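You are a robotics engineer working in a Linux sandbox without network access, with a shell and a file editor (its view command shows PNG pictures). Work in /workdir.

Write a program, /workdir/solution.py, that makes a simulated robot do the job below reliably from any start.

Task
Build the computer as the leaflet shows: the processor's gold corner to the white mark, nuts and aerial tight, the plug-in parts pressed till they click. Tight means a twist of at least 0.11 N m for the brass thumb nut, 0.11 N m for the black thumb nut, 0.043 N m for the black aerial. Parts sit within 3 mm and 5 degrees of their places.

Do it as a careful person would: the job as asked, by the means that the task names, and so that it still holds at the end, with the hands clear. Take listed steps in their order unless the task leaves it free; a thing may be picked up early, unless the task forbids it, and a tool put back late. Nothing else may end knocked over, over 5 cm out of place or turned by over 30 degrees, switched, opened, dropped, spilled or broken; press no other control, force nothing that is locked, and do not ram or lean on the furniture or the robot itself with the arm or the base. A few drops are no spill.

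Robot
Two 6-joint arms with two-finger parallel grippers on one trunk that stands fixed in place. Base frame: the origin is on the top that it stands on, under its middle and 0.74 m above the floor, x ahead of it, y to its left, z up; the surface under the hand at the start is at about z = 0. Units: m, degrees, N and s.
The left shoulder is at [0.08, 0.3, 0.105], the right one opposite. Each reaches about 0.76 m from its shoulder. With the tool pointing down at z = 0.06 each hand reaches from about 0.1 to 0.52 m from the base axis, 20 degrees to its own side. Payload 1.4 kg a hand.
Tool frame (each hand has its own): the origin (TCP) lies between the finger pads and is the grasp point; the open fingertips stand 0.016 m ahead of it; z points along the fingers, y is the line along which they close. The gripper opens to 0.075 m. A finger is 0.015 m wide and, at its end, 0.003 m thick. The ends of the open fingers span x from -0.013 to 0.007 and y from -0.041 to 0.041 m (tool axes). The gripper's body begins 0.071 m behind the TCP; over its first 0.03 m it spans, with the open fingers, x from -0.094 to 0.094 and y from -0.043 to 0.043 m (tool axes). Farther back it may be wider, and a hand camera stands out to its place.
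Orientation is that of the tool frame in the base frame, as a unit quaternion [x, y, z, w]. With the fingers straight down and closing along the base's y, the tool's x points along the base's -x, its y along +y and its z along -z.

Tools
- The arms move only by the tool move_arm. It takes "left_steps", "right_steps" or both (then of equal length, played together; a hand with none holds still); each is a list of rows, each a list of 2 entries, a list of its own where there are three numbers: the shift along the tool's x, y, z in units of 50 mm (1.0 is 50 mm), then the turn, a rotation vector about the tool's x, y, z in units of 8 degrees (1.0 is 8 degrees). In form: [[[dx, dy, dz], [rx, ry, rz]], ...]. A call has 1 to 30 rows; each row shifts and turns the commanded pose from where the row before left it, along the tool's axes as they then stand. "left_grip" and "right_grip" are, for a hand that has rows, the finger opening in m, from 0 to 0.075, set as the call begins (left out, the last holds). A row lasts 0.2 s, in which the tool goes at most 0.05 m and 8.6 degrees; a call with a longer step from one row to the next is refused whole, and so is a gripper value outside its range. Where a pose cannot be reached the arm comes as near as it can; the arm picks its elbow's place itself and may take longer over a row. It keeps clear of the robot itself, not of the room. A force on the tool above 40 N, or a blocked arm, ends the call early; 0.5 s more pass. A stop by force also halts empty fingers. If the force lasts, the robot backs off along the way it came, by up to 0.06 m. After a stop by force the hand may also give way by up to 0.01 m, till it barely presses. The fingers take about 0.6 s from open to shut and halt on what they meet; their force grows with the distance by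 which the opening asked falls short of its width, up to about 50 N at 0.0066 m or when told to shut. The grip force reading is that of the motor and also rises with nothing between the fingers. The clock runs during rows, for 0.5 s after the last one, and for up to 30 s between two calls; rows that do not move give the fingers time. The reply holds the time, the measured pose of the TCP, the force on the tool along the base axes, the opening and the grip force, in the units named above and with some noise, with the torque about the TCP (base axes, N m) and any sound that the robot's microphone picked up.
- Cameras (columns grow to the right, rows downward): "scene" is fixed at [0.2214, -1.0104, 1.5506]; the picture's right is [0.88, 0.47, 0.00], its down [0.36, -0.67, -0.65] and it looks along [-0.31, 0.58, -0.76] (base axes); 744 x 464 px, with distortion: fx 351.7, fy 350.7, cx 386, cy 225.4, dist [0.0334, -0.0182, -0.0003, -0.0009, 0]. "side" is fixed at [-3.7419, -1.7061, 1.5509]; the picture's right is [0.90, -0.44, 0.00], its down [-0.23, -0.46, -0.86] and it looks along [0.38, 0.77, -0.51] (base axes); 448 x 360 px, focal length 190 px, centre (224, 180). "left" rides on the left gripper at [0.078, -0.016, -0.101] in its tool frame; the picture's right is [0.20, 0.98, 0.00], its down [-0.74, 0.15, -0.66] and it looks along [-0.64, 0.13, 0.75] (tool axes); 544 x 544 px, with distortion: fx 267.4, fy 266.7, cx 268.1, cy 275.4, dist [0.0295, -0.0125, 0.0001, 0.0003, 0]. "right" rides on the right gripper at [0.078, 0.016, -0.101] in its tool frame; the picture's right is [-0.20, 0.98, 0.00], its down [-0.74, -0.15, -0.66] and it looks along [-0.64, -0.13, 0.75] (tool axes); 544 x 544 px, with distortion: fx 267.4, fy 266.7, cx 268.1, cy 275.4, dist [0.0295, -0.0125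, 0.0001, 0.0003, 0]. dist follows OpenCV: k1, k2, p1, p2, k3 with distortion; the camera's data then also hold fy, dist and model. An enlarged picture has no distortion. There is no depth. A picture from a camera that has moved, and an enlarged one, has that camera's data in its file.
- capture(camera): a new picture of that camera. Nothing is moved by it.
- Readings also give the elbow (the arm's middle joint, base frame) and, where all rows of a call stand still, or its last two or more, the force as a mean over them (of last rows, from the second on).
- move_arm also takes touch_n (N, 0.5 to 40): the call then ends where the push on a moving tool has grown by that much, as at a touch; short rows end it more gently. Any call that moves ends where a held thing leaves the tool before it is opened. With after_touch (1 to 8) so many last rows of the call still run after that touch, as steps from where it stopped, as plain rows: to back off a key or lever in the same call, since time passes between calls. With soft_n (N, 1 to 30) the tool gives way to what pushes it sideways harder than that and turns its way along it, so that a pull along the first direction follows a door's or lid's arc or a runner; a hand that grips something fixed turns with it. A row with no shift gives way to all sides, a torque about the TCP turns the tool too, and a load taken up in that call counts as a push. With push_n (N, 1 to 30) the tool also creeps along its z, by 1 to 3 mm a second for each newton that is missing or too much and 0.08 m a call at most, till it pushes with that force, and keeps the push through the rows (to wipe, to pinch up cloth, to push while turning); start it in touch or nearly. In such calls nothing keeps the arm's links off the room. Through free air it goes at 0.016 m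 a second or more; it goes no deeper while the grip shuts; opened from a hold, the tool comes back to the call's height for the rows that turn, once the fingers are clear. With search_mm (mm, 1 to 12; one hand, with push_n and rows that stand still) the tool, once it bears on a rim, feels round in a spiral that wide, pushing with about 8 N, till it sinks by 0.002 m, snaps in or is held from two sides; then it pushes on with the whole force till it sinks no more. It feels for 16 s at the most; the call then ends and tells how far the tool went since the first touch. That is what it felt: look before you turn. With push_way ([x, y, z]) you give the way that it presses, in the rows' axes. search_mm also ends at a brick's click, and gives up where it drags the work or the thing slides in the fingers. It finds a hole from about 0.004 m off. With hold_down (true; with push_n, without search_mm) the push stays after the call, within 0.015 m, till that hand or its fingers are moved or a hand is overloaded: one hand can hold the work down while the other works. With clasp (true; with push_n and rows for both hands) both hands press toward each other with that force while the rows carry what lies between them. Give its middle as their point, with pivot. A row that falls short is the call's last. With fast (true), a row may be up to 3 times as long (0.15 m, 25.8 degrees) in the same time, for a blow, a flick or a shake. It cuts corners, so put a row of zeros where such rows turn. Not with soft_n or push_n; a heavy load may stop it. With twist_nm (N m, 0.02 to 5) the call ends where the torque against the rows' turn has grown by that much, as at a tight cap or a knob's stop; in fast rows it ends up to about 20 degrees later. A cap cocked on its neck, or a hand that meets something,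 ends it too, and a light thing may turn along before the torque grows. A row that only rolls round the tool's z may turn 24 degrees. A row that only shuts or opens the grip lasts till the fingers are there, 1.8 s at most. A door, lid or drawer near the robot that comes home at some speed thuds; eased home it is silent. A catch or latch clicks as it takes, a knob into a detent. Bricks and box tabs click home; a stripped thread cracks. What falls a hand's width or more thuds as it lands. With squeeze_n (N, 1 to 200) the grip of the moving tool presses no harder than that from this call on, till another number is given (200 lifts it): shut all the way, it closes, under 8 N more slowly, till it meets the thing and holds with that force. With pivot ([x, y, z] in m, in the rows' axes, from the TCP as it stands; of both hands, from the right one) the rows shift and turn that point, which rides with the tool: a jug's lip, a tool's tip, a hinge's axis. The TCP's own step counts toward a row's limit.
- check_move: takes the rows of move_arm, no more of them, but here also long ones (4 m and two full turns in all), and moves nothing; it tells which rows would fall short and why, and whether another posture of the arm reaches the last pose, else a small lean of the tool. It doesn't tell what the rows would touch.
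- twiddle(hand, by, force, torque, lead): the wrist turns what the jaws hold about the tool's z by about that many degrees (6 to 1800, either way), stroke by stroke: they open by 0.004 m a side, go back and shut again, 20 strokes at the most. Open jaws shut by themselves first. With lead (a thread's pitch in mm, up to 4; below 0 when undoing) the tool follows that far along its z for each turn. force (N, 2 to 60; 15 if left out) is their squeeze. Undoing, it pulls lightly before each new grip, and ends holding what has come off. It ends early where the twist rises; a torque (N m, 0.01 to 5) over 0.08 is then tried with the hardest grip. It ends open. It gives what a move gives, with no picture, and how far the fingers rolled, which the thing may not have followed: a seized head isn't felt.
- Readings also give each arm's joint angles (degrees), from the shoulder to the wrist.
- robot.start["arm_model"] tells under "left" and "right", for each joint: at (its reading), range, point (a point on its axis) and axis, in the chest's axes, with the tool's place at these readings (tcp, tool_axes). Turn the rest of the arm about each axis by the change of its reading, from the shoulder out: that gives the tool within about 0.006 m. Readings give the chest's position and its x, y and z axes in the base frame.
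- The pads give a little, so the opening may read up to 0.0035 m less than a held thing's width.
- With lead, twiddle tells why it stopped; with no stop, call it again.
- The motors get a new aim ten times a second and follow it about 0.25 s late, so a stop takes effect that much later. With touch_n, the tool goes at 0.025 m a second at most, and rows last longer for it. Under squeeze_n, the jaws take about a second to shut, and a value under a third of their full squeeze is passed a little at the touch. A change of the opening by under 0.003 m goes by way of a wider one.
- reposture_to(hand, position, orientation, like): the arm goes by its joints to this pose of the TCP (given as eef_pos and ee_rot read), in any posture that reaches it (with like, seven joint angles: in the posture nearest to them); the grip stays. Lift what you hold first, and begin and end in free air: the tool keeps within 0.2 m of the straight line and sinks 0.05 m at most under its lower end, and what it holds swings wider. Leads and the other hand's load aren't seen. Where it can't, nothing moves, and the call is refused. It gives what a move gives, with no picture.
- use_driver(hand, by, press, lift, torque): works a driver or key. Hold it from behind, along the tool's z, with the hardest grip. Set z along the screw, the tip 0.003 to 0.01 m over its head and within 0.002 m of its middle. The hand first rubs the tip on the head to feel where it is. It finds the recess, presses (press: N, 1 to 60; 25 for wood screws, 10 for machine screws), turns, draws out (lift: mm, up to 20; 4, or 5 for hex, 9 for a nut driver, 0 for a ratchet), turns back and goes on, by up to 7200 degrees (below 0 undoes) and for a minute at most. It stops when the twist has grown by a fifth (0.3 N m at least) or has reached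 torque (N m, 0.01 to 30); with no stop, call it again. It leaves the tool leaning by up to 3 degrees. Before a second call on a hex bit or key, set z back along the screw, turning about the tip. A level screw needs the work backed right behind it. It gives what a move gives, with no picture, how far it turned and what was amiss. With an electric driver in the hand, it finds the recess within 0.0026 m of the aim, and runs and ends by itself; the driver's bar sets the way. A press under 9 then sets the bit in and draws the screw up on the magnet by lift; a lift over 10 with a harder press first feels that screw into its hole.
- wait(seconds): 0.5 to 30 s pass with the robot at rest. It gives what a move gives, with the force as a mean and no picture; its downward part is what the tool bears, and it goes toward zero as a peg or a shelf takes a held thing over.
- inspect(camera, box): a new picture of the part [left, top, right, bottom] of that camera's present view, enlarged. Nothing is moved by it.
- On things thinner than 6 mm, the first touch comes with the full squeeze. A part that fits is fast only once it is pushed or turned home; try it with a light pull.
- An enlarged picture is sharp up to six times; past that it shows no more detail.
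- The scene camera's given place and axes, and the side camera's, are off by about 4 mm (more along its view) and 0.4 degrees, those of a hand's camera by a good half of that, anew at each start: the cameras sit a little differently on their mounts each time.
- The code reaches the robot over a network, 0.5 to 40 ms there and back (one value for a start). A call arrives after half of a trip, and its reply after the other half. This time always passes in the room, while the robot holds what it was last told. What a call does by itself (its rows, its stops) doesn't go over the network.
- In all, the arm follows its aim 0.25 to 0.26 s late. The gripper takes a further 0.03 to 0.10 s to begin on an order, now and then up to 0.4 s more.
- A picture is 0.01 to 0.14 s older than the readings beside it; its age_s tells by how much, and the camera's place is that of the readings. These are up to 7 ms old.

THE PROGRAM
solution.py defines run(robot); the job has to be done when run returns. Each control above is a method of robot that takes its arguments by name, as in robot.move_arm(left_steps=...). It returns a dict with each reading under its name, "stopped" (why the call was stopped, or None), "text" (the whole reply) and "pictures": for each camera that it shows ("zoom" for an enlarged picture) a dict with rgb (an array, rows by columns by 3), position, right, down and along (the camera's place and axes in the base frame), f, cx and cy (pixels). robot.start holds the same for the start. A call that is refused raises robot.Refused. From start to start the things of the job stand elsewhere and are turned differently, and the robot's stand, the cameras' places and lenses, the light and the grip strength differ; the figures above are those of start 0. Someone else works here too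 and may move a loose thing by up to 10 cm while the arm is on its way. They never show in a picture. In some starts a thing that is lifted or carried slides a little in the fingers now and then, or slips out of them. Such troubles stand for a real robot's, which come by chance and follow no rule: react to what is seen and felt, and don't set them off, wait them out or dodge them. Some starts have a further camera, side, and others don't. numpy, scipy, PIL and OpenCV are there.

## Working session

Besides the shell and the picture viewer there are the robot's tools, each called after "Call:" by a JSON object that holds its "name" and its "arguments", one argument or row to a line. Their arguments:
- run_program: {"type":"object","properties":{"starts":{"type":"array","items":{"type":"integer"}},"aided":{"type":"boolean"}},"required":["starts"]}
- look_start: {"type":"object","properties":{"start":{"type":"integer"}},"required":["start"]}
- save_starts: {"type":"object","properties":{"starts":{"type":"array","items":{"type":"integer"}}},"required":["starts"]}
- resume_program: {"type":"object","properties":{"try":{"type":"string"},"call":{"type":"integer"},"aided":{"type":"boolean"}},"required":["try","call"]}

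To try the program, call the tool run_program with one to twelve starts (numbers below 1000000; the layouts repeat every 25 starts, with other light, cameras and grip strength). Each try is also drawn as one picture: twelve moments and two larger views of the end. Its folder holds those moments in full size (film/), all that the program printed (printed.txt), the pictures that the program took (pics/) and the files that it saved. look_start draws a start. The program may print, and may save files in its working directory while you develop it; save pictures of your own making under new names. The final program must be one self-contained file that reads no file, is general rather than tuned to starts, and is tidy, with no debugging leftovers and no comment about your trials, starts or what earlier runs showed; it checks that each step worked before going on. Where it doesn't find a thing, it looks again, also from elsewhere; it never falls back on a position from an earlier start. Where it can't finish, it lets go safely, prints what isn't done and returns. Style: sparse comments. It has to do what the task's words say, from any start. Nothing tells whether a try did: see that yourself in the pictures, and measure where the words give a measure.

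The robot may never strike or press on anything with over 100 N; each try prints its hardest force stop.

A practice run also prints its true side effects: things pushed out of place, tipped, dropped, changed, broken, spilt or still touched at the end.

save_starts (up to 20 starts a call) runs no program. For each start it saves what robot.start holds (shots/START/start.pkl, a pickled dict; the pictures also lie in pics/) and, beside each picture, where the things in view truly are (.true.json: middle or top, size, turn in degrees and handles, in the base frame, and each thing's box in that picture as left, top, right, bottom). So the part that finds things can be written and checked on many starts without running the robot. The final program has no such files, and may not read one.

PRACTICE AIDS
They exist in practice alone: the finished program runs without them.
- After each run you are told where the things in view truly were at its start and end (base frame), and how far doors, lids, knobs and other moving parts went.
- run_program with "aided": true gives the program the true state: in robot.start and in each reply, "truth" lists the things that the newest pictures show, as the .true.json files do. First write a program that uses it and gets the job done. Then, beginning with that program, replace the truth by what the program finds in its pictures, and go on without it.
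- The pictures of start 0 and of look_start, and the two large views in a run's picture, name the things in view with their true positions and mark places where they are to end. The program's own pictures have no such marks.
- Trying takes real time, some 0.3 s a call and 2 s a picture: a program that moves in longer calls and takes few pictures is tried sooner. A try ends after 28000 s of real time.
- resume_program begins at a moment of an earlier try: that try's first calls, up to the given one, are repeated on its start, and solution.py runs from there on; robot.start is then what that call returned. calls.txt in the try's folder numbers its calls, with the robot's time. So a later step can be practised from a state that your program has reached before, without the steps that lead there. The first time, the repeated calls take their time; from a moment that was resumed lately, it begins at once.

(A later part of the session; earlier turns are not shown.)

```bash
cd /workdir && cat src/f_arm.py src/g_scene.py src/h_work.py src/j_job.py
```

```text
# ---------------------------------------------------------------- arms

class Trouble(Exception):
    """A step did not go as it should."""


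class Arm:
    def __init__(self, robot, side, things):
        self.robot, self.side, self.things = robot, side, things
        self.outward = 1 if side == "left" else -1
        self.chain = Chain(robot.start["arm_model"][side], np.array(robot.start["chest position"]))
        self.calibration = Calibration(self.chain)
        self.shift = np.eye(4)
        self.trim = np.zeros(6)
        self.heard = ""
        self.absorb(robot.start)
        self.command = self.joints.copy()
        picture = robot.start["pictures"][side]
        axes = Rotation.from_matrix(np.array([picture["right"], picture["down"], picture["along"]]).T)
        self.mount = inv(self.chain.forward(self.joints)) @ pose(picture["position"], axes.as_matrix())
        self.lens = View(picture, np.eye(4))

    def absorb(self, reply):
        reading = pose(reply[f"{self.side}_eef_pos"], Rotation.from_quat(reply[f"{self.side}_ee_rot"]).as_matrix())
        rounded = np.array(reply[f"{self.side}_joint angles"])[MOVING_JOINTS] * DEG
        exact = self.chain.inverse(reading, rounded)
        self.joints = rounded if exact is None else exact
        self.opening = reply[f"{self.side}_opening"]
        self.force = np.array(reply[f"{self.side}_contact_force"])
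        self.torque = np.array(reply[f"{self.side}_ft_torque"])
        self.heard += reply.get("text", "")
        self.refresh()

    def refresh(self):
        self.place = self.shift @ self.calibration.tool(self.joints)

    def load(self):
        return [thing for thing in self.things if thing.base is self]

    def surroundings(self, *without):
        return [thing for thing in self.things if thing.place is not None and thing.base is not self and thing not in without]

    def solve(self, tool, seed=None):
        joints = self.calibration.joints(inv(self.shift) @ tool, seed)
        return joints if joints is not None and self.chain.margin(joints) > 0 else None

    def eased(self, tool):
        """Joint angles for a pose, with the tool leaning outward as far as that takes."""
        axis = unit(np.cross(tool[:3, 3] - self.chain.points[0], UP))
        for lean in range(0, 75, 3):
            joints = self.solve(pose(tool[:3, 3], rot(axis * lean * DEG) @ tool[:3, :3]))
            if joints is not None and self.chain.margin(joints) > 1.5:
                return joints
        return None

    def between(self, stations, pace):
        """Joint angles through the stations, pace millimetres a row at most."""
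        path = []
        for a, b in zip(stations, stations[1:]):
            speed = max(np.linalg.norm(self.chain.jacobian(joints)[:3] @ (b - a)) for joints in (a, (a + b) / 2, b))
            turn = max(np.linalg.norm(self.chain.jacobian(joints)[3:] @ (b - a)) for joints in (a, b))
            count = int(max(speed / MM / pace, turn / DEG / 7, np.abs(b - a).max() / DEG / 9)) + 1
            path += [a + (b - a) * (k + 1) / count for k in range(count)]
        return path

    def send(self, stations, pace=30, rest=2, grip=None, **options):
        """Commands the joints through the stations, and tells whether all rows were played."""
        path = self.between([self.command, *stations], pace) + [[self.command, *stations][-1]] * rest
        poses = [self.chain.forward(joints) for joints in [self.command, *path]]
        steps = [twist_between(a, b) for a, b in zip(poses, poses[1:])]
        rows = [[(step[:3] / 0.05).round(6).tolist(), (step[3:] / DEG / 8).round(6).tolist()] for step in steps]
        if grip is not None:
            options[f"{self.side}_grip"] = float(np.clip(grip * MM, 0, 0.075))
        for first in range(0, len(rows), 30):
            reply = self.robot.move_arm(**{f"{self.side}_steps": rows[first:first + 30]}, **options)
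            self.absorb(reply)
            if reply["stopped"] or "out of reach" in reply["text"] or "would meet" in reply["text"]:
                self.command = self.joints.copy()
                return False
        self.command = path[-1]
        return True

    def go(self, *tools, **options):
        """Moves in straight lines through the poses."""
        stations, last = [], self.shift @ self.calibration.tool(self.command - self.trim)
        for tool in tools:
            step = twist_between(last, tool)
            count = int(max(np.linalg.norm(step[:3]) / (10 * MM), np.linalg.norm(step[3:]) / (5 * DEG))) + 1
            for k in range(count):
                stations.append(self.solve(nudged(last, step * (k + 1) / count), (stations or [self.command])[-1]))
                if stations[-1] is None:
                    raise Trouble(f"the {self.side} arm cannot reach that far")
            last = tool
        return self.send([joints + self.trim for joints in stations], **options)

    def grip(self, opening, **options):
        self.send([], rest=5, grip=opening, **options)

    def climb(self, joints, height):
        """Joint angles on the way straight up to a height."""
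        tool = self.shift @ self.calibration.tool(joints)
        rise = height - tool[2, 3] / MM
        stations = [self.eased(raised(tool, part)) for part in np.linspace(0, rise, int(rise / 25) + 2)[1:]] if rise > 0 else []
        return [joints] + [station for station in stations if station is not None]

    def travel(self, tool, grip=None):
        """Goes up, over whatever is in the way, and down to the pose."""
        self.shift = np.eye(4)
        self.refresh()
        goal = self.solve(tool)
        goal = self.eased(tool) if goal is None else goal
        if goal is None:
            raise Trouble(f"the {self.side} arm cannot reach that far")
        points = np.vstack([hand_points(0.075)[::3], *(apply(part.local, part.shape.points) for part in self.load())])
        for height in (90, 120, 150, 180, 220, 260):
            up, down = self.climb(self.joints, height), self.climb(goal, height)
            swept = np.vstack([apply(self.calibration.tool(joints), points) for joints in self.between([up[-1], down[-1]], 20)])
            if swept[:, 2].min() > 60 * MM and clearance(swept, self.surroundings()) > 22:
                break
        self.trim = self.sag(goal, sum(part.weight for part in self.load()))
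        if not self.send([joints + self.trim for joints in up[1:] + down[::-1]], rest=3, grip=grip):
            raise Trouble(f"the {self.side} arm was stopped on its way")

    def sag(self, joints, weight):
        return self.chain.jacobian(joints)[2] * weight / STIFFNESS

    def steer(self, tool, point, gain=0.6):
        """Trims the command so that a point in the tool's axes comes to rest where it would with the tool at this pose."""
        miss = apply(tool, point) - apply(self.place, point)
        turn = rotvec(tool[:3, :3] @ self.place[:3, :3].T)
        turn -= turn.clip(-0.12 * DEG, 0.12 * DEG)
        wanted = np.r_[miss - np.cross(turn, self.place[:3, :3] @ point), turn]
        self.trim = self.trim + gain * np.linalg.solve(self.chain.jacobian(self.joints), wanted)
        return miss / MM

    def settle(self, tool, point, heights):
        """Comes down to a pose in small steps, which keeps the joints' friction on one side."""
        for height in heights:
            if not self.go(raised(tool, height), pace=6):
                raise Trouble(f"the {self.side} arm was stopped on its way down")
            miss = self.steer(raised(tool, height), point)
        return miss

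    def look(self, points=None, box=None):
        """A view from the hand's camera, enlarged round the points if any are given."""
        camera = self.place @ self.mount
        if points is not None:
            size = len(self.lens.rgb)
            pixels = self.lens.pixels(apply(inv(camera), points)).clip(0, size)
            half = np.clip(np.ptp(pixels, axis=0).max() / 2 + 25, 60, size / 2)
            middle = np.clip((pixels.min(0) + pixels.max(0)) / 2, half, size - half)
            box = np.r_[middle - half, middle + half].round().tolist() if half < 0.4 * size else None
        if box is None:
            view = View(self.robot.capture(camera=self.side)["pictures"][self.side], camera)
        else:
            view = View(self.robot.inspect(camera=self.side, box=box)["pictures"]["zoom"], camera)
        view.mask_hand(self.mount, self.opening)
        view.arm, view.joints = self, self.joints
        return view

    def learn(self, view, thing, fit):
        """Improves the calibration by a sight of a thing that stands level and still."""
        level = at(*fit.place[:2, 3] / MM, thing.height, yaw_of(fit.place))
        self.calibration.add(thing.name, level, spread(30, 30, 1, 0.1, 0.1, 10), view.joints,
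                             self.mount @ inv(view.camera) @ fit.place, fit.info)
        self.refresh()

    def calibrate_mount(self):
        self.grip(60)
        view = View(self.robot.inspect(camera=self.side, box=[170, 190, 370, 390])["pictures"]["zoom"], np.eye(4))
        fit = fit_edges([view], finger_shape(self.opening), inv(self.mount), spread(2, 2, 2, 0.25, 0.25, 0.25), 7)
        if fit.share > 0.4:
            self.mount = inv(fit.place)

    def viewpoint(self, point, distance, yaw, lean):
        """The tool's pose that puts a point in the part of the picture which the fingers leave free."""
        tool = hand_pose(0, 0, 0, yaw, lean)
        for _ in range(3):
            tool[:3, 3] = point - tool[:3, :3] @ apply(self.mount, unit(np.array([0, -0.5, 1])) * distance * MM)
            joints = self.eased(tool)
            tool = tool if joints is None else self.shift @ self.calibration.tool(joints)
        return tool

    def bearing(self, point):
        return np.arctan2(*(point - self.chain.points[0])[1::-1]) / DEG

    def polar(self, radius, bearing, height, lean=0, twist=0):
        return pose(self.chain.points[0] * [1, 1, 0], rot(UP * bearing * DEG)) @ hand_pose(radius, 0, height, twist, lean)

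    def park(self):
        self.travel(self.polar(200, 40 * self.outward, 200, 12))


# ---------------------------------------------------------------- finding things

TABLE = np.array([[0.03, -0.62], [0.58, 0.62]])
SCAN = ((260, 25, 200), (160, 45, 145), (160, -15, 145), (160, -70, 145), (260, -5, 200), (260, -45, 200))
LEVEL = spread(20, 20, 1.5, 0.3, 0.3, 10)


class Scene:
    """What stands where."""

    def __init__(self, robot):
        self.frame = Thing("frame", frame_shape(), 6.5)
        self.stand = Thing("parts stand", stand_shape())
        self.board = Thing("main board", board_shape(), 23.6, 2.0)
        self.processor = Thing("processor", processor_shape(), 16)
        self.sink = Thing("heat sink", sink_shape(), weight=1.0)
        self.fan = Thing("fan", fan_shape())
        self.supply = Thing("power supply", supply_shape(), weight=2.0)
        self.brass = [Thing("brass nut", nut_shape("warm")) for _ in range(2)]
        self.black = [Thing("black nut", nut_shape("dark")) for _ in range(2)]
        self.memory = [Thing("memory stick", memory_shape(), base=self.stand, local=at(0, y, 8)) for y in (66, 30)]
        self.disks = [Thing("disk", disk_shape(), base=self.stand, local=at(x, -38, 8)) for x in (24, 66)]
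        self.card = Thing("network card", card_shape(), base=self.stand, local=at(-17, -38, 8))
        self.stick = Thing("boot stick", stick_shape(), base=self.stand, local=at(-64, -12, 8))
        self.aerial = Thing("aerial", aerial_shape(), base=self.stand, local=at(-64, -62, 8))
        self.things = [self.frame, self.stand, self.board, self.processor, self.sink, self.fan, self.supply, *self.brass,
                       *self.black, *self.memory, *self.disks, self.card, self.stick, self.aerial,
                       Thing("robot", fixture_shape(), local=np.eye(4))]
        self.left, self.right = (Arm(robot, side, self.things) for side in ("left", "right"))

    def around(self, thing):
        return [other for other in self.things if other is not thing and other.place is not None
                and np.linalg.norm(other.place[:3, 3] - thing.place[:3, 3]) < 0.25]

    def fit(self, views, thing, prior, reach):
        return fit_edges(views, thing.shape, thing.place, prior, reach, self.around(thing))

    def detail(self, view, thing):
        return view.detail(thing.shape, thing.place, [other for other in self.around(thing) if other.base is not thing])

    def search(self, views, thing, area=TABLE, prior=LEVEL, count=12):
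        """The best fit of a thing that stands anywhere in the area, if there is a good one."""
        before, best = (thing.base, thing.local), None
        taken = [other for other in self.things if other is not thing and other.base is None and other.place is not None
                 and other.shape.paint]
        places, grain = candidates(views, thing.shape, thing.height * MM, area, count, taken)
        for place in places:
            thing.put(place)
            for view in sorted(views, key=lambda view: -self.detail(view, thing))[:2]:
                thing.put(place)
                for reach in (2.5 * grain, grain):
                    fit = self.fit([view], thing, prior, reach)
                    thing.put(fit.place)
                fit.view = view
                if (fit.merit > (best.merit if best else 0.45) and self.detail(view, thing) > 0.35
                        and colour_share(view, thing.shape, fit.place) > 0.45):
                    best = fit
        thing.base, thing.local = before
        return best

    def find_frame(self, arm, view):
        """Finds the frame in a view whose tilt is not yet known."""
        camera = view.camera
        for tilt in sorted(np.mgrid[-6:7:3, -6:7:3].reshape(2, -1).T, key=np.linalg.norm):
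            view.camera = pose(camera[:3, 3], rot(np.r_[tilt, 0] * DEG) @ camera[:3, :3])
            fit = self.search([view], self.frame, prior=spread(30, 30, 15, 3, 3, 10), count=3)
            if fit and fit.share > 0.75:
                arm.learn(view, self.frame, fit)
                return True
        return False

    def calibrate(self, arm):
        """Looks round the table, and at the frame from several sides; returns the views of the table."""
        arm.travel(arm.polar(260, 0, 200))
        arm.calibrate_mount()
        views = self.scan(arm)
        if not self.find_frame(arm, views[-1]):
            arm.travel(arm.polar(220, -40 * arm.outward, 210))
            if not self.find_frame(arm, arm.look()):
                raise Trouble("the frame is not to be seen")
        for x, y, twist, lean in ((-40, -40, 0, 25), (-40, -30, 70, 0), (-40, -30, -70, 0), (-60, 10, 20, 5)):
            self.frame.put(arm.calibration.marks[self.frame.name][0])
            point = apply(self.frame.place, np.array([x, y + 30 * arm.outward, 0]) * MM)
            arm.travel(arm.viewpoint(point, 240, arm.bearing(point) + twist, lean))
            view = arm.look()
            fit = self.fit([view], self.frame, spread(10, 10, 5, 2, 2, 3), 15)
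            if fit.share > 0.7:
                arm.learn(view, self.frame, fit)
        arm.park()
        return views

    def scan(self, arm, turn=0):
        views = []
        for radius, bearing, height in SCAN:
            arm.travel(arm.polar(radius, (bearing + turn) * arm.outward, height), grip=75)
            views.append(arm.look())
        return views

    def survey(self):
        views = self.calibrate(self.left) + self.calibrate(self.right)
        for thing in (self.board, self.stand, self.supply, self.sink, self.fan, self.processor, *self.brass, *self.black):
            for view in views:
                view.camera = view.arm.calibration.tool(view.joints) @ view.arm.mount
            large = thing in (self.board, self.stand)
            fit = self.search(views, thing, prior=spread(20, 20, 5, 1, 1, 10) if large else LEVEL)
            if fit:
                thing.put(fit.place)
                if large:
                    fit.view.arm.learn(fit.view, thing, fit)
                    thing.put(fit.view.arm.calibration.marks[thing.name][0])


# ---------------------------------------------------------------- picking and placing

class Handling:
    """How a part is gripped (width, tool poses in its frame) and how far above its seat it first meets it."""

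    def __init__(self, width, grips, rise, room=14):
        self.width, self.grips, self.rise, self.opening = width, grips, rise, min(width + room, 75)


class Work(Scene):
    """Moving parts about."""

    def choose(self, arm, part, handling, goals):
        """The grip and the goal that leave the arm and the hand most room, at both ends."""
        best, points, things = (0, None), hand_points(handling.opening * MM), arm.surroundings(part)
        for grip in handling.grips:
            for goal in goals:
                score = 12 + 4 * -grip[2, 2]
                for tool in (goal @ grip, part.place @ grip, raised(goal @ grip, handling.rise + 12), raised(part.place @ grip, 25)):
                    joints = arm.solve(tool) if score > best[0] else None
                    if joints is None:
                        score = 0
                        break
                    score -= 6 / (0.3 + arm.chain.margin(joints)) + 4 / (0.1 + clearance(apply(tool, points), things))
                if score > best[0]:
                    best = score, grip, goal
        if best[1] is None:
            raise Trouble(f"no way to grip the {part.name}")
        return best[1:]

    def spot(self, arm, part):
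        """Looks at a part from above its grip; tells whether it is there."""
        if part.base is self.stand:
            view = arm.look()
            fit = self.fit([view], self.stand, spread(5, 5, 2, 0.4, 0.4, 2), 6)
            note("stand", fit.share, fit.merit, tw(twist_between(self.stand.place, fit.place)))
            self.stand.put(fit.place)
            fit = self.fit([view], part, spread(0.7, 0.7, 0.3, 1.5, 1.5, 1), 3)
        else:
            view = arm.look(apply(part.place, part.shape.points))
            fit = self.fit([view], part, spread(8, 8, 1.2, 0.3, 0.3, 4), 8)
        note("spot", part.name, fit.share, fit.merit, tw(twist_between(part.place, fit.place)))
        part.put(fit.place, part.base)
        return fit.merit > 0.45

    def pick(self, arm, part, handling, goals):
        grip, goal = self.choose(arm, part, handling, goals)
        note("grip", part.name, tp(grip @ inv(pose(rotation=DOWN))), arm.solve(part.place @ grip) / DEG, arm.solve(goal @ grip) / DEG)
        arm.travel(raised(part.place @ grip, 45), grip=75)
        if not self.spot(arm, part):
            raise Trouble(f"the {part.name} is not where it was")
        tool = part.place @ grip
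        arm.send([], rest=2, grip=handling.opening)
        arm.send(arm.climb(arm.solve(raised(tool, 14)), arm.place[2, 3] / MM)[::-1], pace=12)
        arm.steer(raised(tool, 14), PINCH)
        miss = arm.settle(tool, PINCH, (7, 3, 0))
        note("at grip", miss)
        arm.grip(0, squeeze_n=200)
        slide = twist_between(tool, arm.place)
        note("shut", arm.opening / MM, tw(slide))
        if not -4 < arm.opening / MM - handling.width < 2:
            raise Trouble(f"missed the {part.name}")
        part.base, part.local = arm, inv(nudged(grip, slide * [1, 0, 1, 0, 1, 0]))
        arm.trim += arm.sag(arm.joints, part.weight)
        arm.go(raised(tool, 25), pace=5)
        note("lifted", (arm.place - raised(tool, 25))[:3, 3] / MM, arm.force)
        return goal

    def sight(self, arm, part, base, reach, zoom=None):
        """Finds out from one picture where the hand is above base, and how it holds the part."""
        view = arm.look(zoom)
        for _ in range(2):
            held = self.fit([view], part, about(arm.place @ pose(PINCH), part.place, spread(1.5, 0.3, 1, 0.5, 2, 0.5)), reach)
            note("held", held.share, held.merit, tw(twist_between(inv(part.local), inv(held.place) @ arm.place)))
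            part.put(held.place, arm)
            fit = self.fit([view], base, about(arm.place, base.place, spread(4, 4, 3, 0.5, 0.5, 1)), 1.5 * reach)
            before = arm.place
            arm.shift = base.place @ inv(fit.place) @ arm.shift
            arm.refresh()
            note("base", fit.share, fit.merit, tw(twist_between(before, arm.place)))
            view.camera = arm.place @ arm.mount
            reach = 1.5

    def lower(self, arm, part, goal, heights):
        for height in heights:
            miss = arm.settle(goal @ inv(part.local), part.local[:3, 3], [height])
            note("lower", height, tw(twist_between(raised(goal, height), part.place)), arm.force)

    def offer(self, arm, part, handling, base, goal):
        """Brings a held part to just above where it meets its seat."""
        arm.travel(raised(goal @ inv(part.local), handling.rise + 16))
        self.sight(arm, part, base, 4)
        self.lower(arm, part, goal, handling.rise + np.array([11, 8, 6]))
        self.sight(arm, part, base, 1.5)
        self.lower(arm, part, goal, handling.rise + np.array([4, 2.5, 1]))

    def release(self, arm, part, handling, base):
        part.put(part.place, base)
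        arm.grip(handling.opening)
        arm.trim -= arm.sag(arm.joints, part.weight)
        arm.send(arm.climb(arm.joints, arm.place[2, 3] / MM + 40)[1:], pace=10)

    def check(self, arm, part, base, goal):
        view = arm.look()
        fit = self.fit([view], base, about(arm.place, base.place, spread(4, 4, 3, 0.5, 0.5, 1)), 5)
        arm.shift = base.place @ inv(fit.place) @ arm.shift
        arm.refresh()
        view.camera = arm.place @ arm.mount
        seen = self.fit([view], part, spread(2, 2, 2, 2, 2, 2), 3)
        part.put(seen.place, base)
        note("check", part.name, fit.merit, seen.merit, tw(twist_between(goal, part.place)))

    def mount(self, arm, part, handling, base, seats):
        goal = self.pick(arm, part, handling, [base.place @ seat for seat in seats])
        self.offer(arm, part, handling, base, goal)
        for height in (handling.rise - 3, handling.rise / 2, 0, -3, -6):
            arm.go(raised(goal @ inv(part.local), height), pace=2)
            note("sink", height, tw(twist_between(goal, part.place)), arm.force)
        self.sight(arm, part, base, 2)
        note("seated", tw(twist_between(goal, part.place)))
        arm.go(goal @ inv(part.local), pace=2)
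        self.release(arm, part, handling, base)
        self.check(arm, part, base, goal)


# ---------------------------------------------------------------- the job

class Job(Work):
    def fit_board(self):
        grips = [hand_pose(72, y, 14, yaw, 0) for y, yaw in ((8, -90), (0, 90))]
        self.mount(self.left, self.board, Handling(23.7, grips, 17, 10), self.frame, [at(0, 55, 11.1)])

    def steps(self):
        return [("survey", self.survey), ("main board", self.fit_board)]


def run(robot):
    job = Job(robot)
    for name, step in job.steps():
        step()
```

```bash
cd /workdir && cat dev/build.py dev/logger.py dev/u.py dev/t_survey.py py
```

```text
"""build.py [--from RUN:stepname] [--x file] step step ..."""
import sys,glob,pickle,base64,copy
a=sys.argv[1:]; state=None; extra=''
def stream(path):
    out=[]
    with open(path,'rb') as f:
        while True:
            try: out.append(pickle.load(f))
            except EOFError: return out
while a and a[0].startswith('--'):
    if a[0]=='--x': extra=open(a[1]).read()
    else:
        run,name=a[1].split(':'); d=sorted(glob.glob(f'/workdir/runs/{run}'))[-1]
        state=[k for k in stream(d+'/keep.pkl') if k['tag']=='state' and k['name'].startswith(name)][0]['state']
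        st=stream(d+'/calls.pkl')[0][3]
        if st['t']>0:
            line=[l for l in open(d+'/solution.py') if l.startswith('_STATE =')][0]; st=pickle.loads(base64.b64decode(line.split("'")[1]))['start']
        state['start']=st; print('resume',d.split('/')[-1],'call',state['call'])
    a=a[2:]
s=''.join(open(f).read() for f in sorted(glob.glob('/workdir/src/[a-y]_*.py')))+open('/workdir/dev/logger.py').read()+extra
s+=f"\n_ONLY = {a!r}\n_STATE = "+(f"_pickle.loads(_b64.b64decode({base64.b64encode(pickle.dumps(state)).decode()!r}))" if state else 'None')+'\n'
open('/workdir/solution.py','w').write(s); compile(s,'s','exec')


import pickle as _pickle, time as _time, traceback as _tb, base64 as _b64
_LOGF = [None]; _CALL = [0]; _LAST = [None]
def note(*a):
    if _LOGF[0] is None: _LOGF[0] = open('log.txt', 'a')
    print(f'[{_CALL[0]}]', *['(' + ' '.join(f'{y:g}' for y in np.round(x, 2) + 0.0) + ')' if isinstance(x, np.ndarray) else round(float(x), 2) if isinstance(x, (float, np.floating)) else x for x in a], file=_LOGF[0], flush=True)
def keep(tag, **k):
    with open('keep.pkl', 'ab') as f: _pickle.dump(dict(tag=tag, call=_CALL[0], **k), f)
def tw(t): return np.r_[t[:3] / MM, t[3:] / DEG].round(2)
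def tp(t): return tw(np.r_[t[:3, 3], rotvec(t)])
def _things(arm): return [(t.name, t.place, t.base is arm) for t in arm.things]
def _flush():
    if _LAST[0]:
        call, v = _LAST[0]; keep('after', view=call, camera=v.camera, things=_things(v.arm)); _LAST[0] = None
class _Proxy:
    def __init__(s, robot):
        s._r = robot; s.start = robot.start; s.Refused = robot.Refused; s._f = open('calls.pkl', 'wb'); s._put('start', {}, robot.start)
    def _put(s, name, kw, o):
        o = dict(o); s.last = o
        if 'pictures' in o: o['pictures'] = {k: {a: b for a, b in v.items() if a != 'rgb'} for k, v in o['pictures'].items()}
        _pickle.dump((_CALL[0], name, kw, o), s._f); s._f.flush()
    def __getattr__(s, name):
        def call(**kw):
            _flush(); _CALL[0] += 1
            try: o = getattr(s._r, name)(**kw)
            except s.Refused as e:
                note('REFUSED', name, str(e)); s._put(name, kw, {'refused': str(e)}); raise
            s._put(name, kw, o)
            extra = [l for l in o['text'].split('\n') if l and not l.startswith(('t:', 'left_', 'right_', 'chest', 'left joints', 'right joints'))]
            if name not in ('capture', 'inspect') and (extra or o.get('stopped')): note('>>', name, o.get('t'), o.get('stopped'), ' | '.join(extra))
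            return o
        return call
_look = Arm.look
def _look2(self, *a, **k):
    v = _look(self, *a, **k)
    keep('view', side=self.side, camera=v.camera, mount=self.mount, opening=self.opening, joints=self.joints, shift=self.shift, things=_things(self))
    _LAST[0] = _CALL[0], v
    return v
Arm.look = _look2
def _state(job):
    bases = job.things + [job.left, job.right, None]
    return dict(things=[(bases.index(t.base), t.local) for t in job.things], call=_CALL[0],
                arms=[dict(cal={k: v for k, v in a.calibration.__dict__.items() if k != 'chain'}, **{k: getattr(a, k) for k in ('mount', 'command', 'trim', 'shift')}) for a in (job.left, job.right)])
def _restore(job, st, now):
    bases = job.things + [job.left, job.right, None]; _CALL[0] = st['call']
    for t, (b, l) in zip(job.things, st['things']): t.base, t.local = bases[b - len(st['things']) - 3 if b >= len(st['things']) else b], l
    for a, d in zip((job.left, job.right), st['arms']):
        d = dict(d); a.calibration.__dict__.update(d.pop('cal')); a.__dict__.update(d); a.absorb(now)
def truth(job, *names):
    for t in job.left.robot.last.get('truth') or []:
        if any(n in t['name'] for n in names): note('TRUE', {k: v for k, v in t.items() if k not in ('box', 'size')})
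_steps = Job.steps
def _steps2(job):
    if _STATE: _restore(job, _STATE, _NOW[0])
    def wrapped(name, step):
        def go():
            note('=====', name); step(); _flush(); keep('state', name=name, state=_state(job))
        return name, go
    out = _steps(job); names = [s[0] for s in out]
    if _ONLY: out = [(n, (lambda n=n: globals()[n](job))) if n.startswith('x_') else out[[m.startswith(n) for m in names].index(True)] for n in _ONLY]
    return [wrapped(*s) for s in out]
Job.steps = _steps2
_run = run; _NOW = [None]
def run(robot):
    t0 = _time.process_time(); p = _Proxy(robot)
    if _STATE:
        _NOW[0] = robot.start; p.start = _STATE['start']
        for v in p.start['pictures'].values(): v['rgb'] = np.zeros((544, 544, 3), np.uint8)
    try: _run(p)
    except Exception: note(_tb.format_exc()); print(_tb.format_exc()[-400:])
    _flush(); print('calls', _CALL[0], 'cpu', round(_time.process_time() - t0))
import pickle,cv2,numpy as np,glob
def load(run):
    L=pickle.load(open(glob.glob(f'/workdir/runs/{run}*/log.pkl')[0],'rb'))
    for e in L:
        if 'png' in e: e['cam']['rgb']=cv2.imdecode(e['png'],1)[...,::-1].copy()
    return L
def show(ims,out='a',cols=3,labels=None,scale=1,gamma=1):
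    h=max(i.shape[0] for i in ims);w=max(i.shape[1] for i in ims);cols=min(cols,len(ims))
    W=np.zeros((h*((len(ims)+cols-1)//cols),w*cols,3),np.uint8)
    for k,i in enumerate(ims):
        i=np.ascontiguousarray(i).copy()
        if i.ndim==2: i=np.dstack([i]*3).copy()
        if gamma!=1: i=(255*(i/255.)**gamma).astype(np.uint8)
        if labels is not None: cv2.putText(i,str(labels[k]),(3,14),0,0.5,(255,255,0),1)
        W[h*(k//cols):h*(k//cols)+i.shape[0],w*(k%cols):w*(k%cols)+i.shape[1]]=i
    if scale!=1: W=cv2.resize(W,None,fx=scale,fy=scale,interpolation=cv2.INTER_AREA if scale<1 else cv2.INTER_CUBIC)
    cv2.imwrite(f'/workdir/tmp/{out}.png',W[...,::-1])
for _f in sorted(glob.glob('/workdir/src/[a-y]_*.py')): exec(compile(open(_f).read(),_f,'exec'))
np.set_printoptions(suppress=True,linewidth=200,precision=3)
def camT(c): return pose(c['position'],Rotation.from_matrix(np.array([c['right'],c['down'],c['along']]).T).as_matrix())
def V(e): return View(e['cam'],camT(e['cam']))
def draw(v,items,k=1,gamma=.8,crop=None):
    im=cv2.resize((255*(v.rgb/255.)**gamma).astype(np.uint8),None,fx=k,fy=k,interpolation=cv2.INTER_CUBIC)
    for n,(s,p) in enumerate(items):
        pts,_=v.outline(s,p,[Thing('',it[0],local=it[1]) for m,it in enumerate(items) if m!=n])
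        for x,y in (v.project(apply(p,pts))+.5)*k-.5:
            cv2.circle(im,(int(x*16),int(y*16)),10,[(255,0,0),(255,0,255),(0,255,0),(255,255,0),(0,255,255)][n%5],-1,cv2.LINE_AA,4)
    return im
def rectify(v,place,z,x0,x1,y0,y1,k=6,grid=10,axes='xy',gamma=.7):
    a,b=np.meshgrid(np.arange(x0,x1,1/k),np.arange(y1,y0,-1/k))
    P={'xy':np.dstack([a,b,z+0*a]),'xz':np.dstack([a,z+0*a,b]),'yz':np.dstack([z+0*a,a,b])}[axes]
    px=v.project(apply(place,P*MM)).astype(np.float32)
    im=cv2.remap((255*(v.rgb/255.)**gamma).astype(np.uint8),px,None,cv2.INTER_CUBIC); o=im.copy()
    for x in range(int(np.ceil(x0/grid)*grid),int(x1),grid): cv2.line(o,(int((x-x0)*k),0),(int((x-x0)*k),9999),(255,255,0),1)
    for y in range(int(np.ceil(y0/grid)*grid),int(y1),grid): cv2.line(o,(0,int((y1-y)*k)),(9999,int((y1-y)*k)),(255,255,0),1)
    im=cv2.addWeighted(im,.7,o,.3,0)
    for x in range(int(np.ceil(x0/grid)*grid),int(x1),grid): cv2.putText(im,str(x),(int((x-x0)*k)+1,im.shape[0]-3),0,.4,(255,0,0),1)
    for y in range(int(np.ceil(y0/grid)*grid),int(y1),grid): cv2.putText(im,str(y),(1,int((y1-y)*k)-2),0,.4,(255,0,0),1)
    return im
def truth(e,name,n=0):
    t=[t for t in e['truth'] if t['name']==name][n]
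    return at(t['centre'][0]*1000,t['centre'][1]*1000,t['foot_top_z'][0]*1000,t['yaw']+90)
def tw(t): return np.r_[t[:3]/MM,t[3:]/DEG].round(2)
def tri(obs):
    A=np.zeros((3,3));b=np.zeros(3);rs=[]
    for v,place,px in obs:
        c=inv(place)@v.camera; r=unit(c[:3,:3]@np.r_[(np.array(px)-v.centre)/v.focal,1]); M=np.eye(3)-np.outer(r,r);A+=M;b+=M@c[:3,3];rs.append((M,c[:3,3]))
    p=np.linalg.solve(A,b); return (p/MM).round(1),np.round([np.linalg.norm(M@(p-c))/MM for M,c in rs],1)
def visible(v,shape,place,others=()):
    eye=(inv(place)@v.camera)[:3,3]; points=shape.edges(eye)
    keep=np.flatnonzero(v.shows(v.project(apply(place,points))))
    keep=keep[~shape.hides(eye,points[keep],-0.04*MM)]
    for other,op in others:
        into=inv(op)@place; keep=keep[~other.hides(apply(into,eye),apply(into,points[keep]),0.4*MM)]
    return keep,eye
def bundle(make,par,groups,fixed=(),reaches=(2,1.2,.8,.5,.3,0,0),sig=2.0,arg=False,quiet=False):
    """groups: dicts with views, place, anchor, prior, others(optional, relative to place)"""
    names=[k for k in par if k not in fixed]; p0=dict(par); n=len(names)
    for reach in reaches:
        cache={}
        def shapes(v):
            key=getattr(v,'arg',None) if arg else None
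            if key not in cache:
                mk=(lambda p:make(p,key)) if arg else make
                cache[key]=(mk(par),[mk({**par,k:par[k]+1e-5}) for k in names])
            return cache[key]
        data=[]
        for g in groups:
            parts=[]
            for v in g['views']:
                S,D=shapes(v)
                keep,eye=visible(v,S,g['place'],g.get('others',()))
                if len(keep)<3: continue
                pts=S.edges(eye)[keep]; px,nr=v.normals(g['place'],pts,S.tangents[keep])
                depth=np.median(apply(inv(v.camera)@g['place'],pts)[:,2]); span=float(np.clip(reach*MM*v.focal[0]/depth,2.5,60))
                J=v.jacobian(g['place'],pts,nr)
                G=np.array([((d.edges(eye)[keep]-pts)/1e-5*J[:,:3]).sum(1) for d in D]).T
                parts.append((*v.steps(px,nr,int(span)+2),J,G,np.full(len(pts),span/2)))
            data.append([np.concatenate(x) for x in zip(*parts)])
        dp=np.zeros(n); tws=[np.zeros(6) for g in groups]
        for shrink in .85**np.arange(8):
            H=np.eye(n)/sig**2; b=np.array([p0[k]-par[k] for k in names])/sig**2; st=[]
            for g,(off,w,J,G,wd),t in zip(groups,data,tws):
                aim,tr=match(off,w,J@t+G@dp,np.maximum(wd*shrink,.8)); g['share']=np.mean(tr>.4); g['rms']=np.sqrt(np.sum(tr*(aim-J@t-G@dp)**2)/tr.sum()); tr=tr/1.5**2
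                A=(J.T*tr)@J+g['prior']; g['info']=A; a=J.T@(tr*aim)+g['prior']@twist_between(g['place'],g['anchor']); B=(J.T*tr)@G
                Ai=np.linalg.inv(A); H+=(G.T*tr)@G-B.T@Ai@B; b+=G.T@(tr*aim)-B.T@Ai@a; st.append((Ai,a,B))
            dp=np.linalg.solve(H,b); tws=[Ai@(a-B@dp) for Ai,a,B in st]
        for k,d in zip(names,dp): par[k]+=d
        for g,t in zip(groups,tws): g['place']=nudged(g['place'],t)
    sd=np.sqrt(np.diag(np.linalg.inv(H)))
    if not quiet:
        print(', '.join(f'{k}={par[k]:.2f}'+(f'(±{s:.1f})' if s>.15 else '') for k,s in zip(names,sd)))
        print('share',np.round([g['share'] for g in groups],2)[:30],'rms',np.round(np.mean([g['rms'] for g in groups]),2))
    return par
NOM={s:pose([.0782,-k*.0162,-.1003],Rotation.from_matrix(np.array([[k*.2028,.9792,0],[-.7385,k*.1527,-.6566],[-.643,k*.1336,.7542]]).T).as_matrix()) for s,k in (('left',1),('right',-1))}
def loadv(run):
    L=load(run); M=dict(NOM)
    for side in M:
        es=[e for e in L if e['tag']=='finger' and e['side']==side]
        if es: M[side]=inv(fit_edges([View(es[3]['cam'],np.eye(4))],finger_shape(es[3]['opening']),inv(NOM[side]),spread(2,2,2,.25,.25,.25),7).place)
    for e in L:
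        e['v']=V(e); e['mount']=M[e['side']]; e['v'].mask_hand(M[e['side']],e['opening'])
    return L
def find(L,name,n=0):
    out={}
    for e in L:
        for t in e['truth']:
            if t['name']==name: out[tuple(t['centre'])]=at(t['centre'][0]*1000,t['centre'][1]*1000,t['foot_top_z'][0]*1000,t['yaw']+90)
    return list(out.values())[n] if n is not None else list(out.values())
def pairs(L,tag):
    es=[e for e in L if e['tag']==tag]
    return [(a,b) for a,b in zip(es[::2],es[1::2])]
def stream(path):
    out=[]
    with open(path,'rb') as f:
        while True:
            try: out.append(pickle.load(f))
            except EOFError: return out
def rundir(run): return sorted(glob.glob(f'/workdir/runs/{run}'))[-1]
def calls(run): return stream(rundir(run)+'/calls.pkl')
def kept(run): return stream(rundir(run)+'/keep.pkl')
def loadc(run):
    L=loadv(run); obs=[o for o in pickle.load(open('/workdir/tmp/obs.pkl','rb')) if o['run']==run]
    s=pickle.load(open(f"/workdir/shots/{run.split('start')[1]}/start.pkl",'rb'))
    for side in NOM:
        cal=Calibration(Chain(s['arm_model'][side],np.array([0,0,.105])))
        for o in obs:
            if o['side']==side: cal.add(o['tag'],o['P']@at(z=3*(o['tag']=='frame')),spread(1,1,1,.1,.1,.3),cal.chain.inverse(o['tool']),o['mount']@o['rel'],o['info'])
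        for e in L:
            if e['side']==side: e['tool']=cal.tool(cal.chain.inverse(pose(e['p'],e['R']))); e['v'].camera=e['tool']@e['mount']; e['cal']=cal
    return L
def groups_for(tag,name,S,runs=(1,4,20),n=0,off=np.eye(4),prior=(2,2,1.5,.25,.25,2)):
    G=[]
    for r in runs:
        L=loadc(f'008_start{r}')
        for a,b in pairs(L,tag):
            P=min(find(L,name,None),key=lambda P:np.linalg.norm(b['v'].project(P[:3,3])-272))@off
            f=fit_edges([b['v']],S,P,spread(*prior),4)
            G.append(dict(views=[b['v']],place=f.place,anchor=P,prior=spread(*prior)))
    return G
class FakeRobot:
    def __init__(s,n=1): s.start=pickle.load(open(f'/workdir/shots/{n}/start.pkl','rb'))
def layout(n):
    import json
    out={}
    for t in json.load(open(f'/workdir/shots/{n}/pics/000_scene.true.json'))['things']:
        out.setdefault(t['name'],[]).append(at(t['centre'][0]*1000,t['centre'][1]*1000,t['foot_top_z'][0]*1000,t['yaw']+90))
    return out
def picmap(run):
    fs=sorted((int(p.split('/')[-1].split('_')[0]),p) for p in glob.glob(rundir(run)+'/pics/*.png'))
    ks=[c[0] for c in calls(run) if c[1] in ('capture','inspect') and 'pictures' in c[3]]
    return dict(zip(ks[::-1],[p for n,p in fs][::-1]))
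def views(run, only=None):
    d=rundir(run); C={c[0]:c for c in calls(run)}; out=[]
    pics=picmap(run)
    ks=[k for k in kept(run) if k['tag']=='view']; off=0
    for k in ks:
        if only is not None and k['call'] not in only: continue
        o=C[k['call']][3]; p=dict(list(o['pictures'].values())[0]); p['rgb']=cv2.imread(pics[k['call']+off])[...,::-1]
        v=View(p,k['camera']); v.mask_hand(k['mount'],k['opening']); v.__dict__.update({a:b for a,b in k.items() if a!='camera'}); v.truth=o.get('truth'); out.append(v)
    return out
def tp(t): return tw(np.r_[t[:3, 3], rotvec(t)])
class Replay:
    class Refused(Exception): pass
    def __init__(s,run):
        s.C=calls(run); s.k=0; s.pics=picmap(run); s.start=s.fill(0); s.truth={}
        for c in s.C:
            for t in c[3].get('truth') or []: s.truth.setdefault(t['name'],{})[tuple(np.round(t['centre'][:2],2))]=at(t['centre'][0]*1000,t['centre'][1]*1000,t['foot_top_z'][0]*1000,t['yaw']+90)
    def fill(s,k):
        o=s.C[k][3]
        for n,p in o.get('pictures',{}).items():
            f=s.pics.get(k); p['rgb']=cv2.imread(f)[...,::-1] if f else np.zeros((544,544,3),np.uint8)
        return o
    def __getattr__(s,name):
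        def call(**kw):
            if name in('capture','inspect'):
                s.k+=1
                while s.C[s.k][1] not in ('capture','inspect'): s.k+=1
            else:
                while s.k+1<len(s.C) and s.C[s.k+1][1] not in ('capture','inspect'): s.k+=1
                if s.C[s.k][1] in ('capture','inspect'): raise EOFError
            return s.fill(s.k)
        return call
def note(*a): print(*[np.round(x, 2).tolist() if isinstance(x, (np.ndarray, float)) else x for x in a])

SHAPES={t.name:t.shape for t in Scene(FakeRobot()).things}
def overlay(v,names=None,k=1):
    its=[(SHAPES[n],p) for n,p,h in v.things if p is not None and n!='robot' and (names is None or n in names)]
    return draw(v,its,k)[::-1,::-1]
def peek(run,cs=None,last=6,names=None,raw=False,out='a',cols=3,scale=1,gamma=.8):
    ks=[k['call'] for k in kept(run) if k['tag']=='view']; vs=views(run,cs or ks[-last:])
    after={k['view']:k for k in kept(run) if k['tag']=='after'}
    for v in vs:
        if v.call in after: v.things=after[v.call]['things']; v.camera=after[v.call]['camera']
    show([(255*(v.rgb[::-1,::-1]/255.)**gamma).astype(np.uint8) if raw else overlay(v,names) for v in vs],labels=[v.call for v in vs],out=out,cols=cols,scale=scale)
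def track(run,side):
    C=calls(run); s=C[0][3]; ch=Chain(s['arm_model'][side],np.array(s['chest position']))
    rd=lambda o:pose(o[side+'_eef_pos'],Rotation.from_quat(o[side+'_ee_rot']).as_matrix())
    T=rd(s); out=[]
    for n,name,kw,o in C[1:]:
        if side+'_steps' in kw:
            for a,b in kw[side+'_steps']: T=T@pose(np.array(a)*.05,rot(np.array(b)*8*DEG))
            q0=np.array(o[side+'_joint angles'])[MOVING_JOINTS]*DEG
            out.append((n,ch.inverse(T,q0)/DEG,ch.inverse(rd(o),q0)/DEG,q0/DEG,o))
    return ch,out
from u import *
import sys,time
for run in sys.argv[1:]:
    r=Replay(run); sc=Scene(r); out=[]; S=sc.search; F=[]; ft=sc.fit
    def fit(*a): F.append(ft(*a)); return F[-1]
    sc.fit=fit
    def search(views,thing,*a,**k):
        F.clear(); f=S(views,thing,*a,**k)
        if thing.name=='frame': out.append('F' if f and f.share>.75 else '.'); return f
        T=[P for n,d in r.truth.items() if all(w in n for w in thing.name.split()) for P in d.values()]
        out.append(f' {thing.name[:5]} '+(f'{min(np.linalg.norm((f.place-P)[:2,3]) for P in T)/MM:.0f}/{f.merit:.2f}/{max([0]+[g.merit for g in F if g.view and g.view.detail(thing.shape,g.place,[o for o in sc.things if o.place is not None and o is not thing and o.base is not thing])>.35 and colour_share(g.view,thing.shape,g.place)>.45 and min(np.linalg.norm((g.place-P)[:2,3]) for P in T)>.012]):.2f}' if f else 'MISSING')); return f
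    sc.search=search; t=time.time(); sc.survey(); print(run,''.join(out),round(time.time()-t))
#!/bin/bash
# run stdin with dev utils loaded
cd /workdir/dev; (echo "from u import *"; cat) > /workdir/dev/_tmp$$.py; python /workdir/dev/_tmp$$.py "$@"; rm /workdir/dev/_tmp$$.py
```

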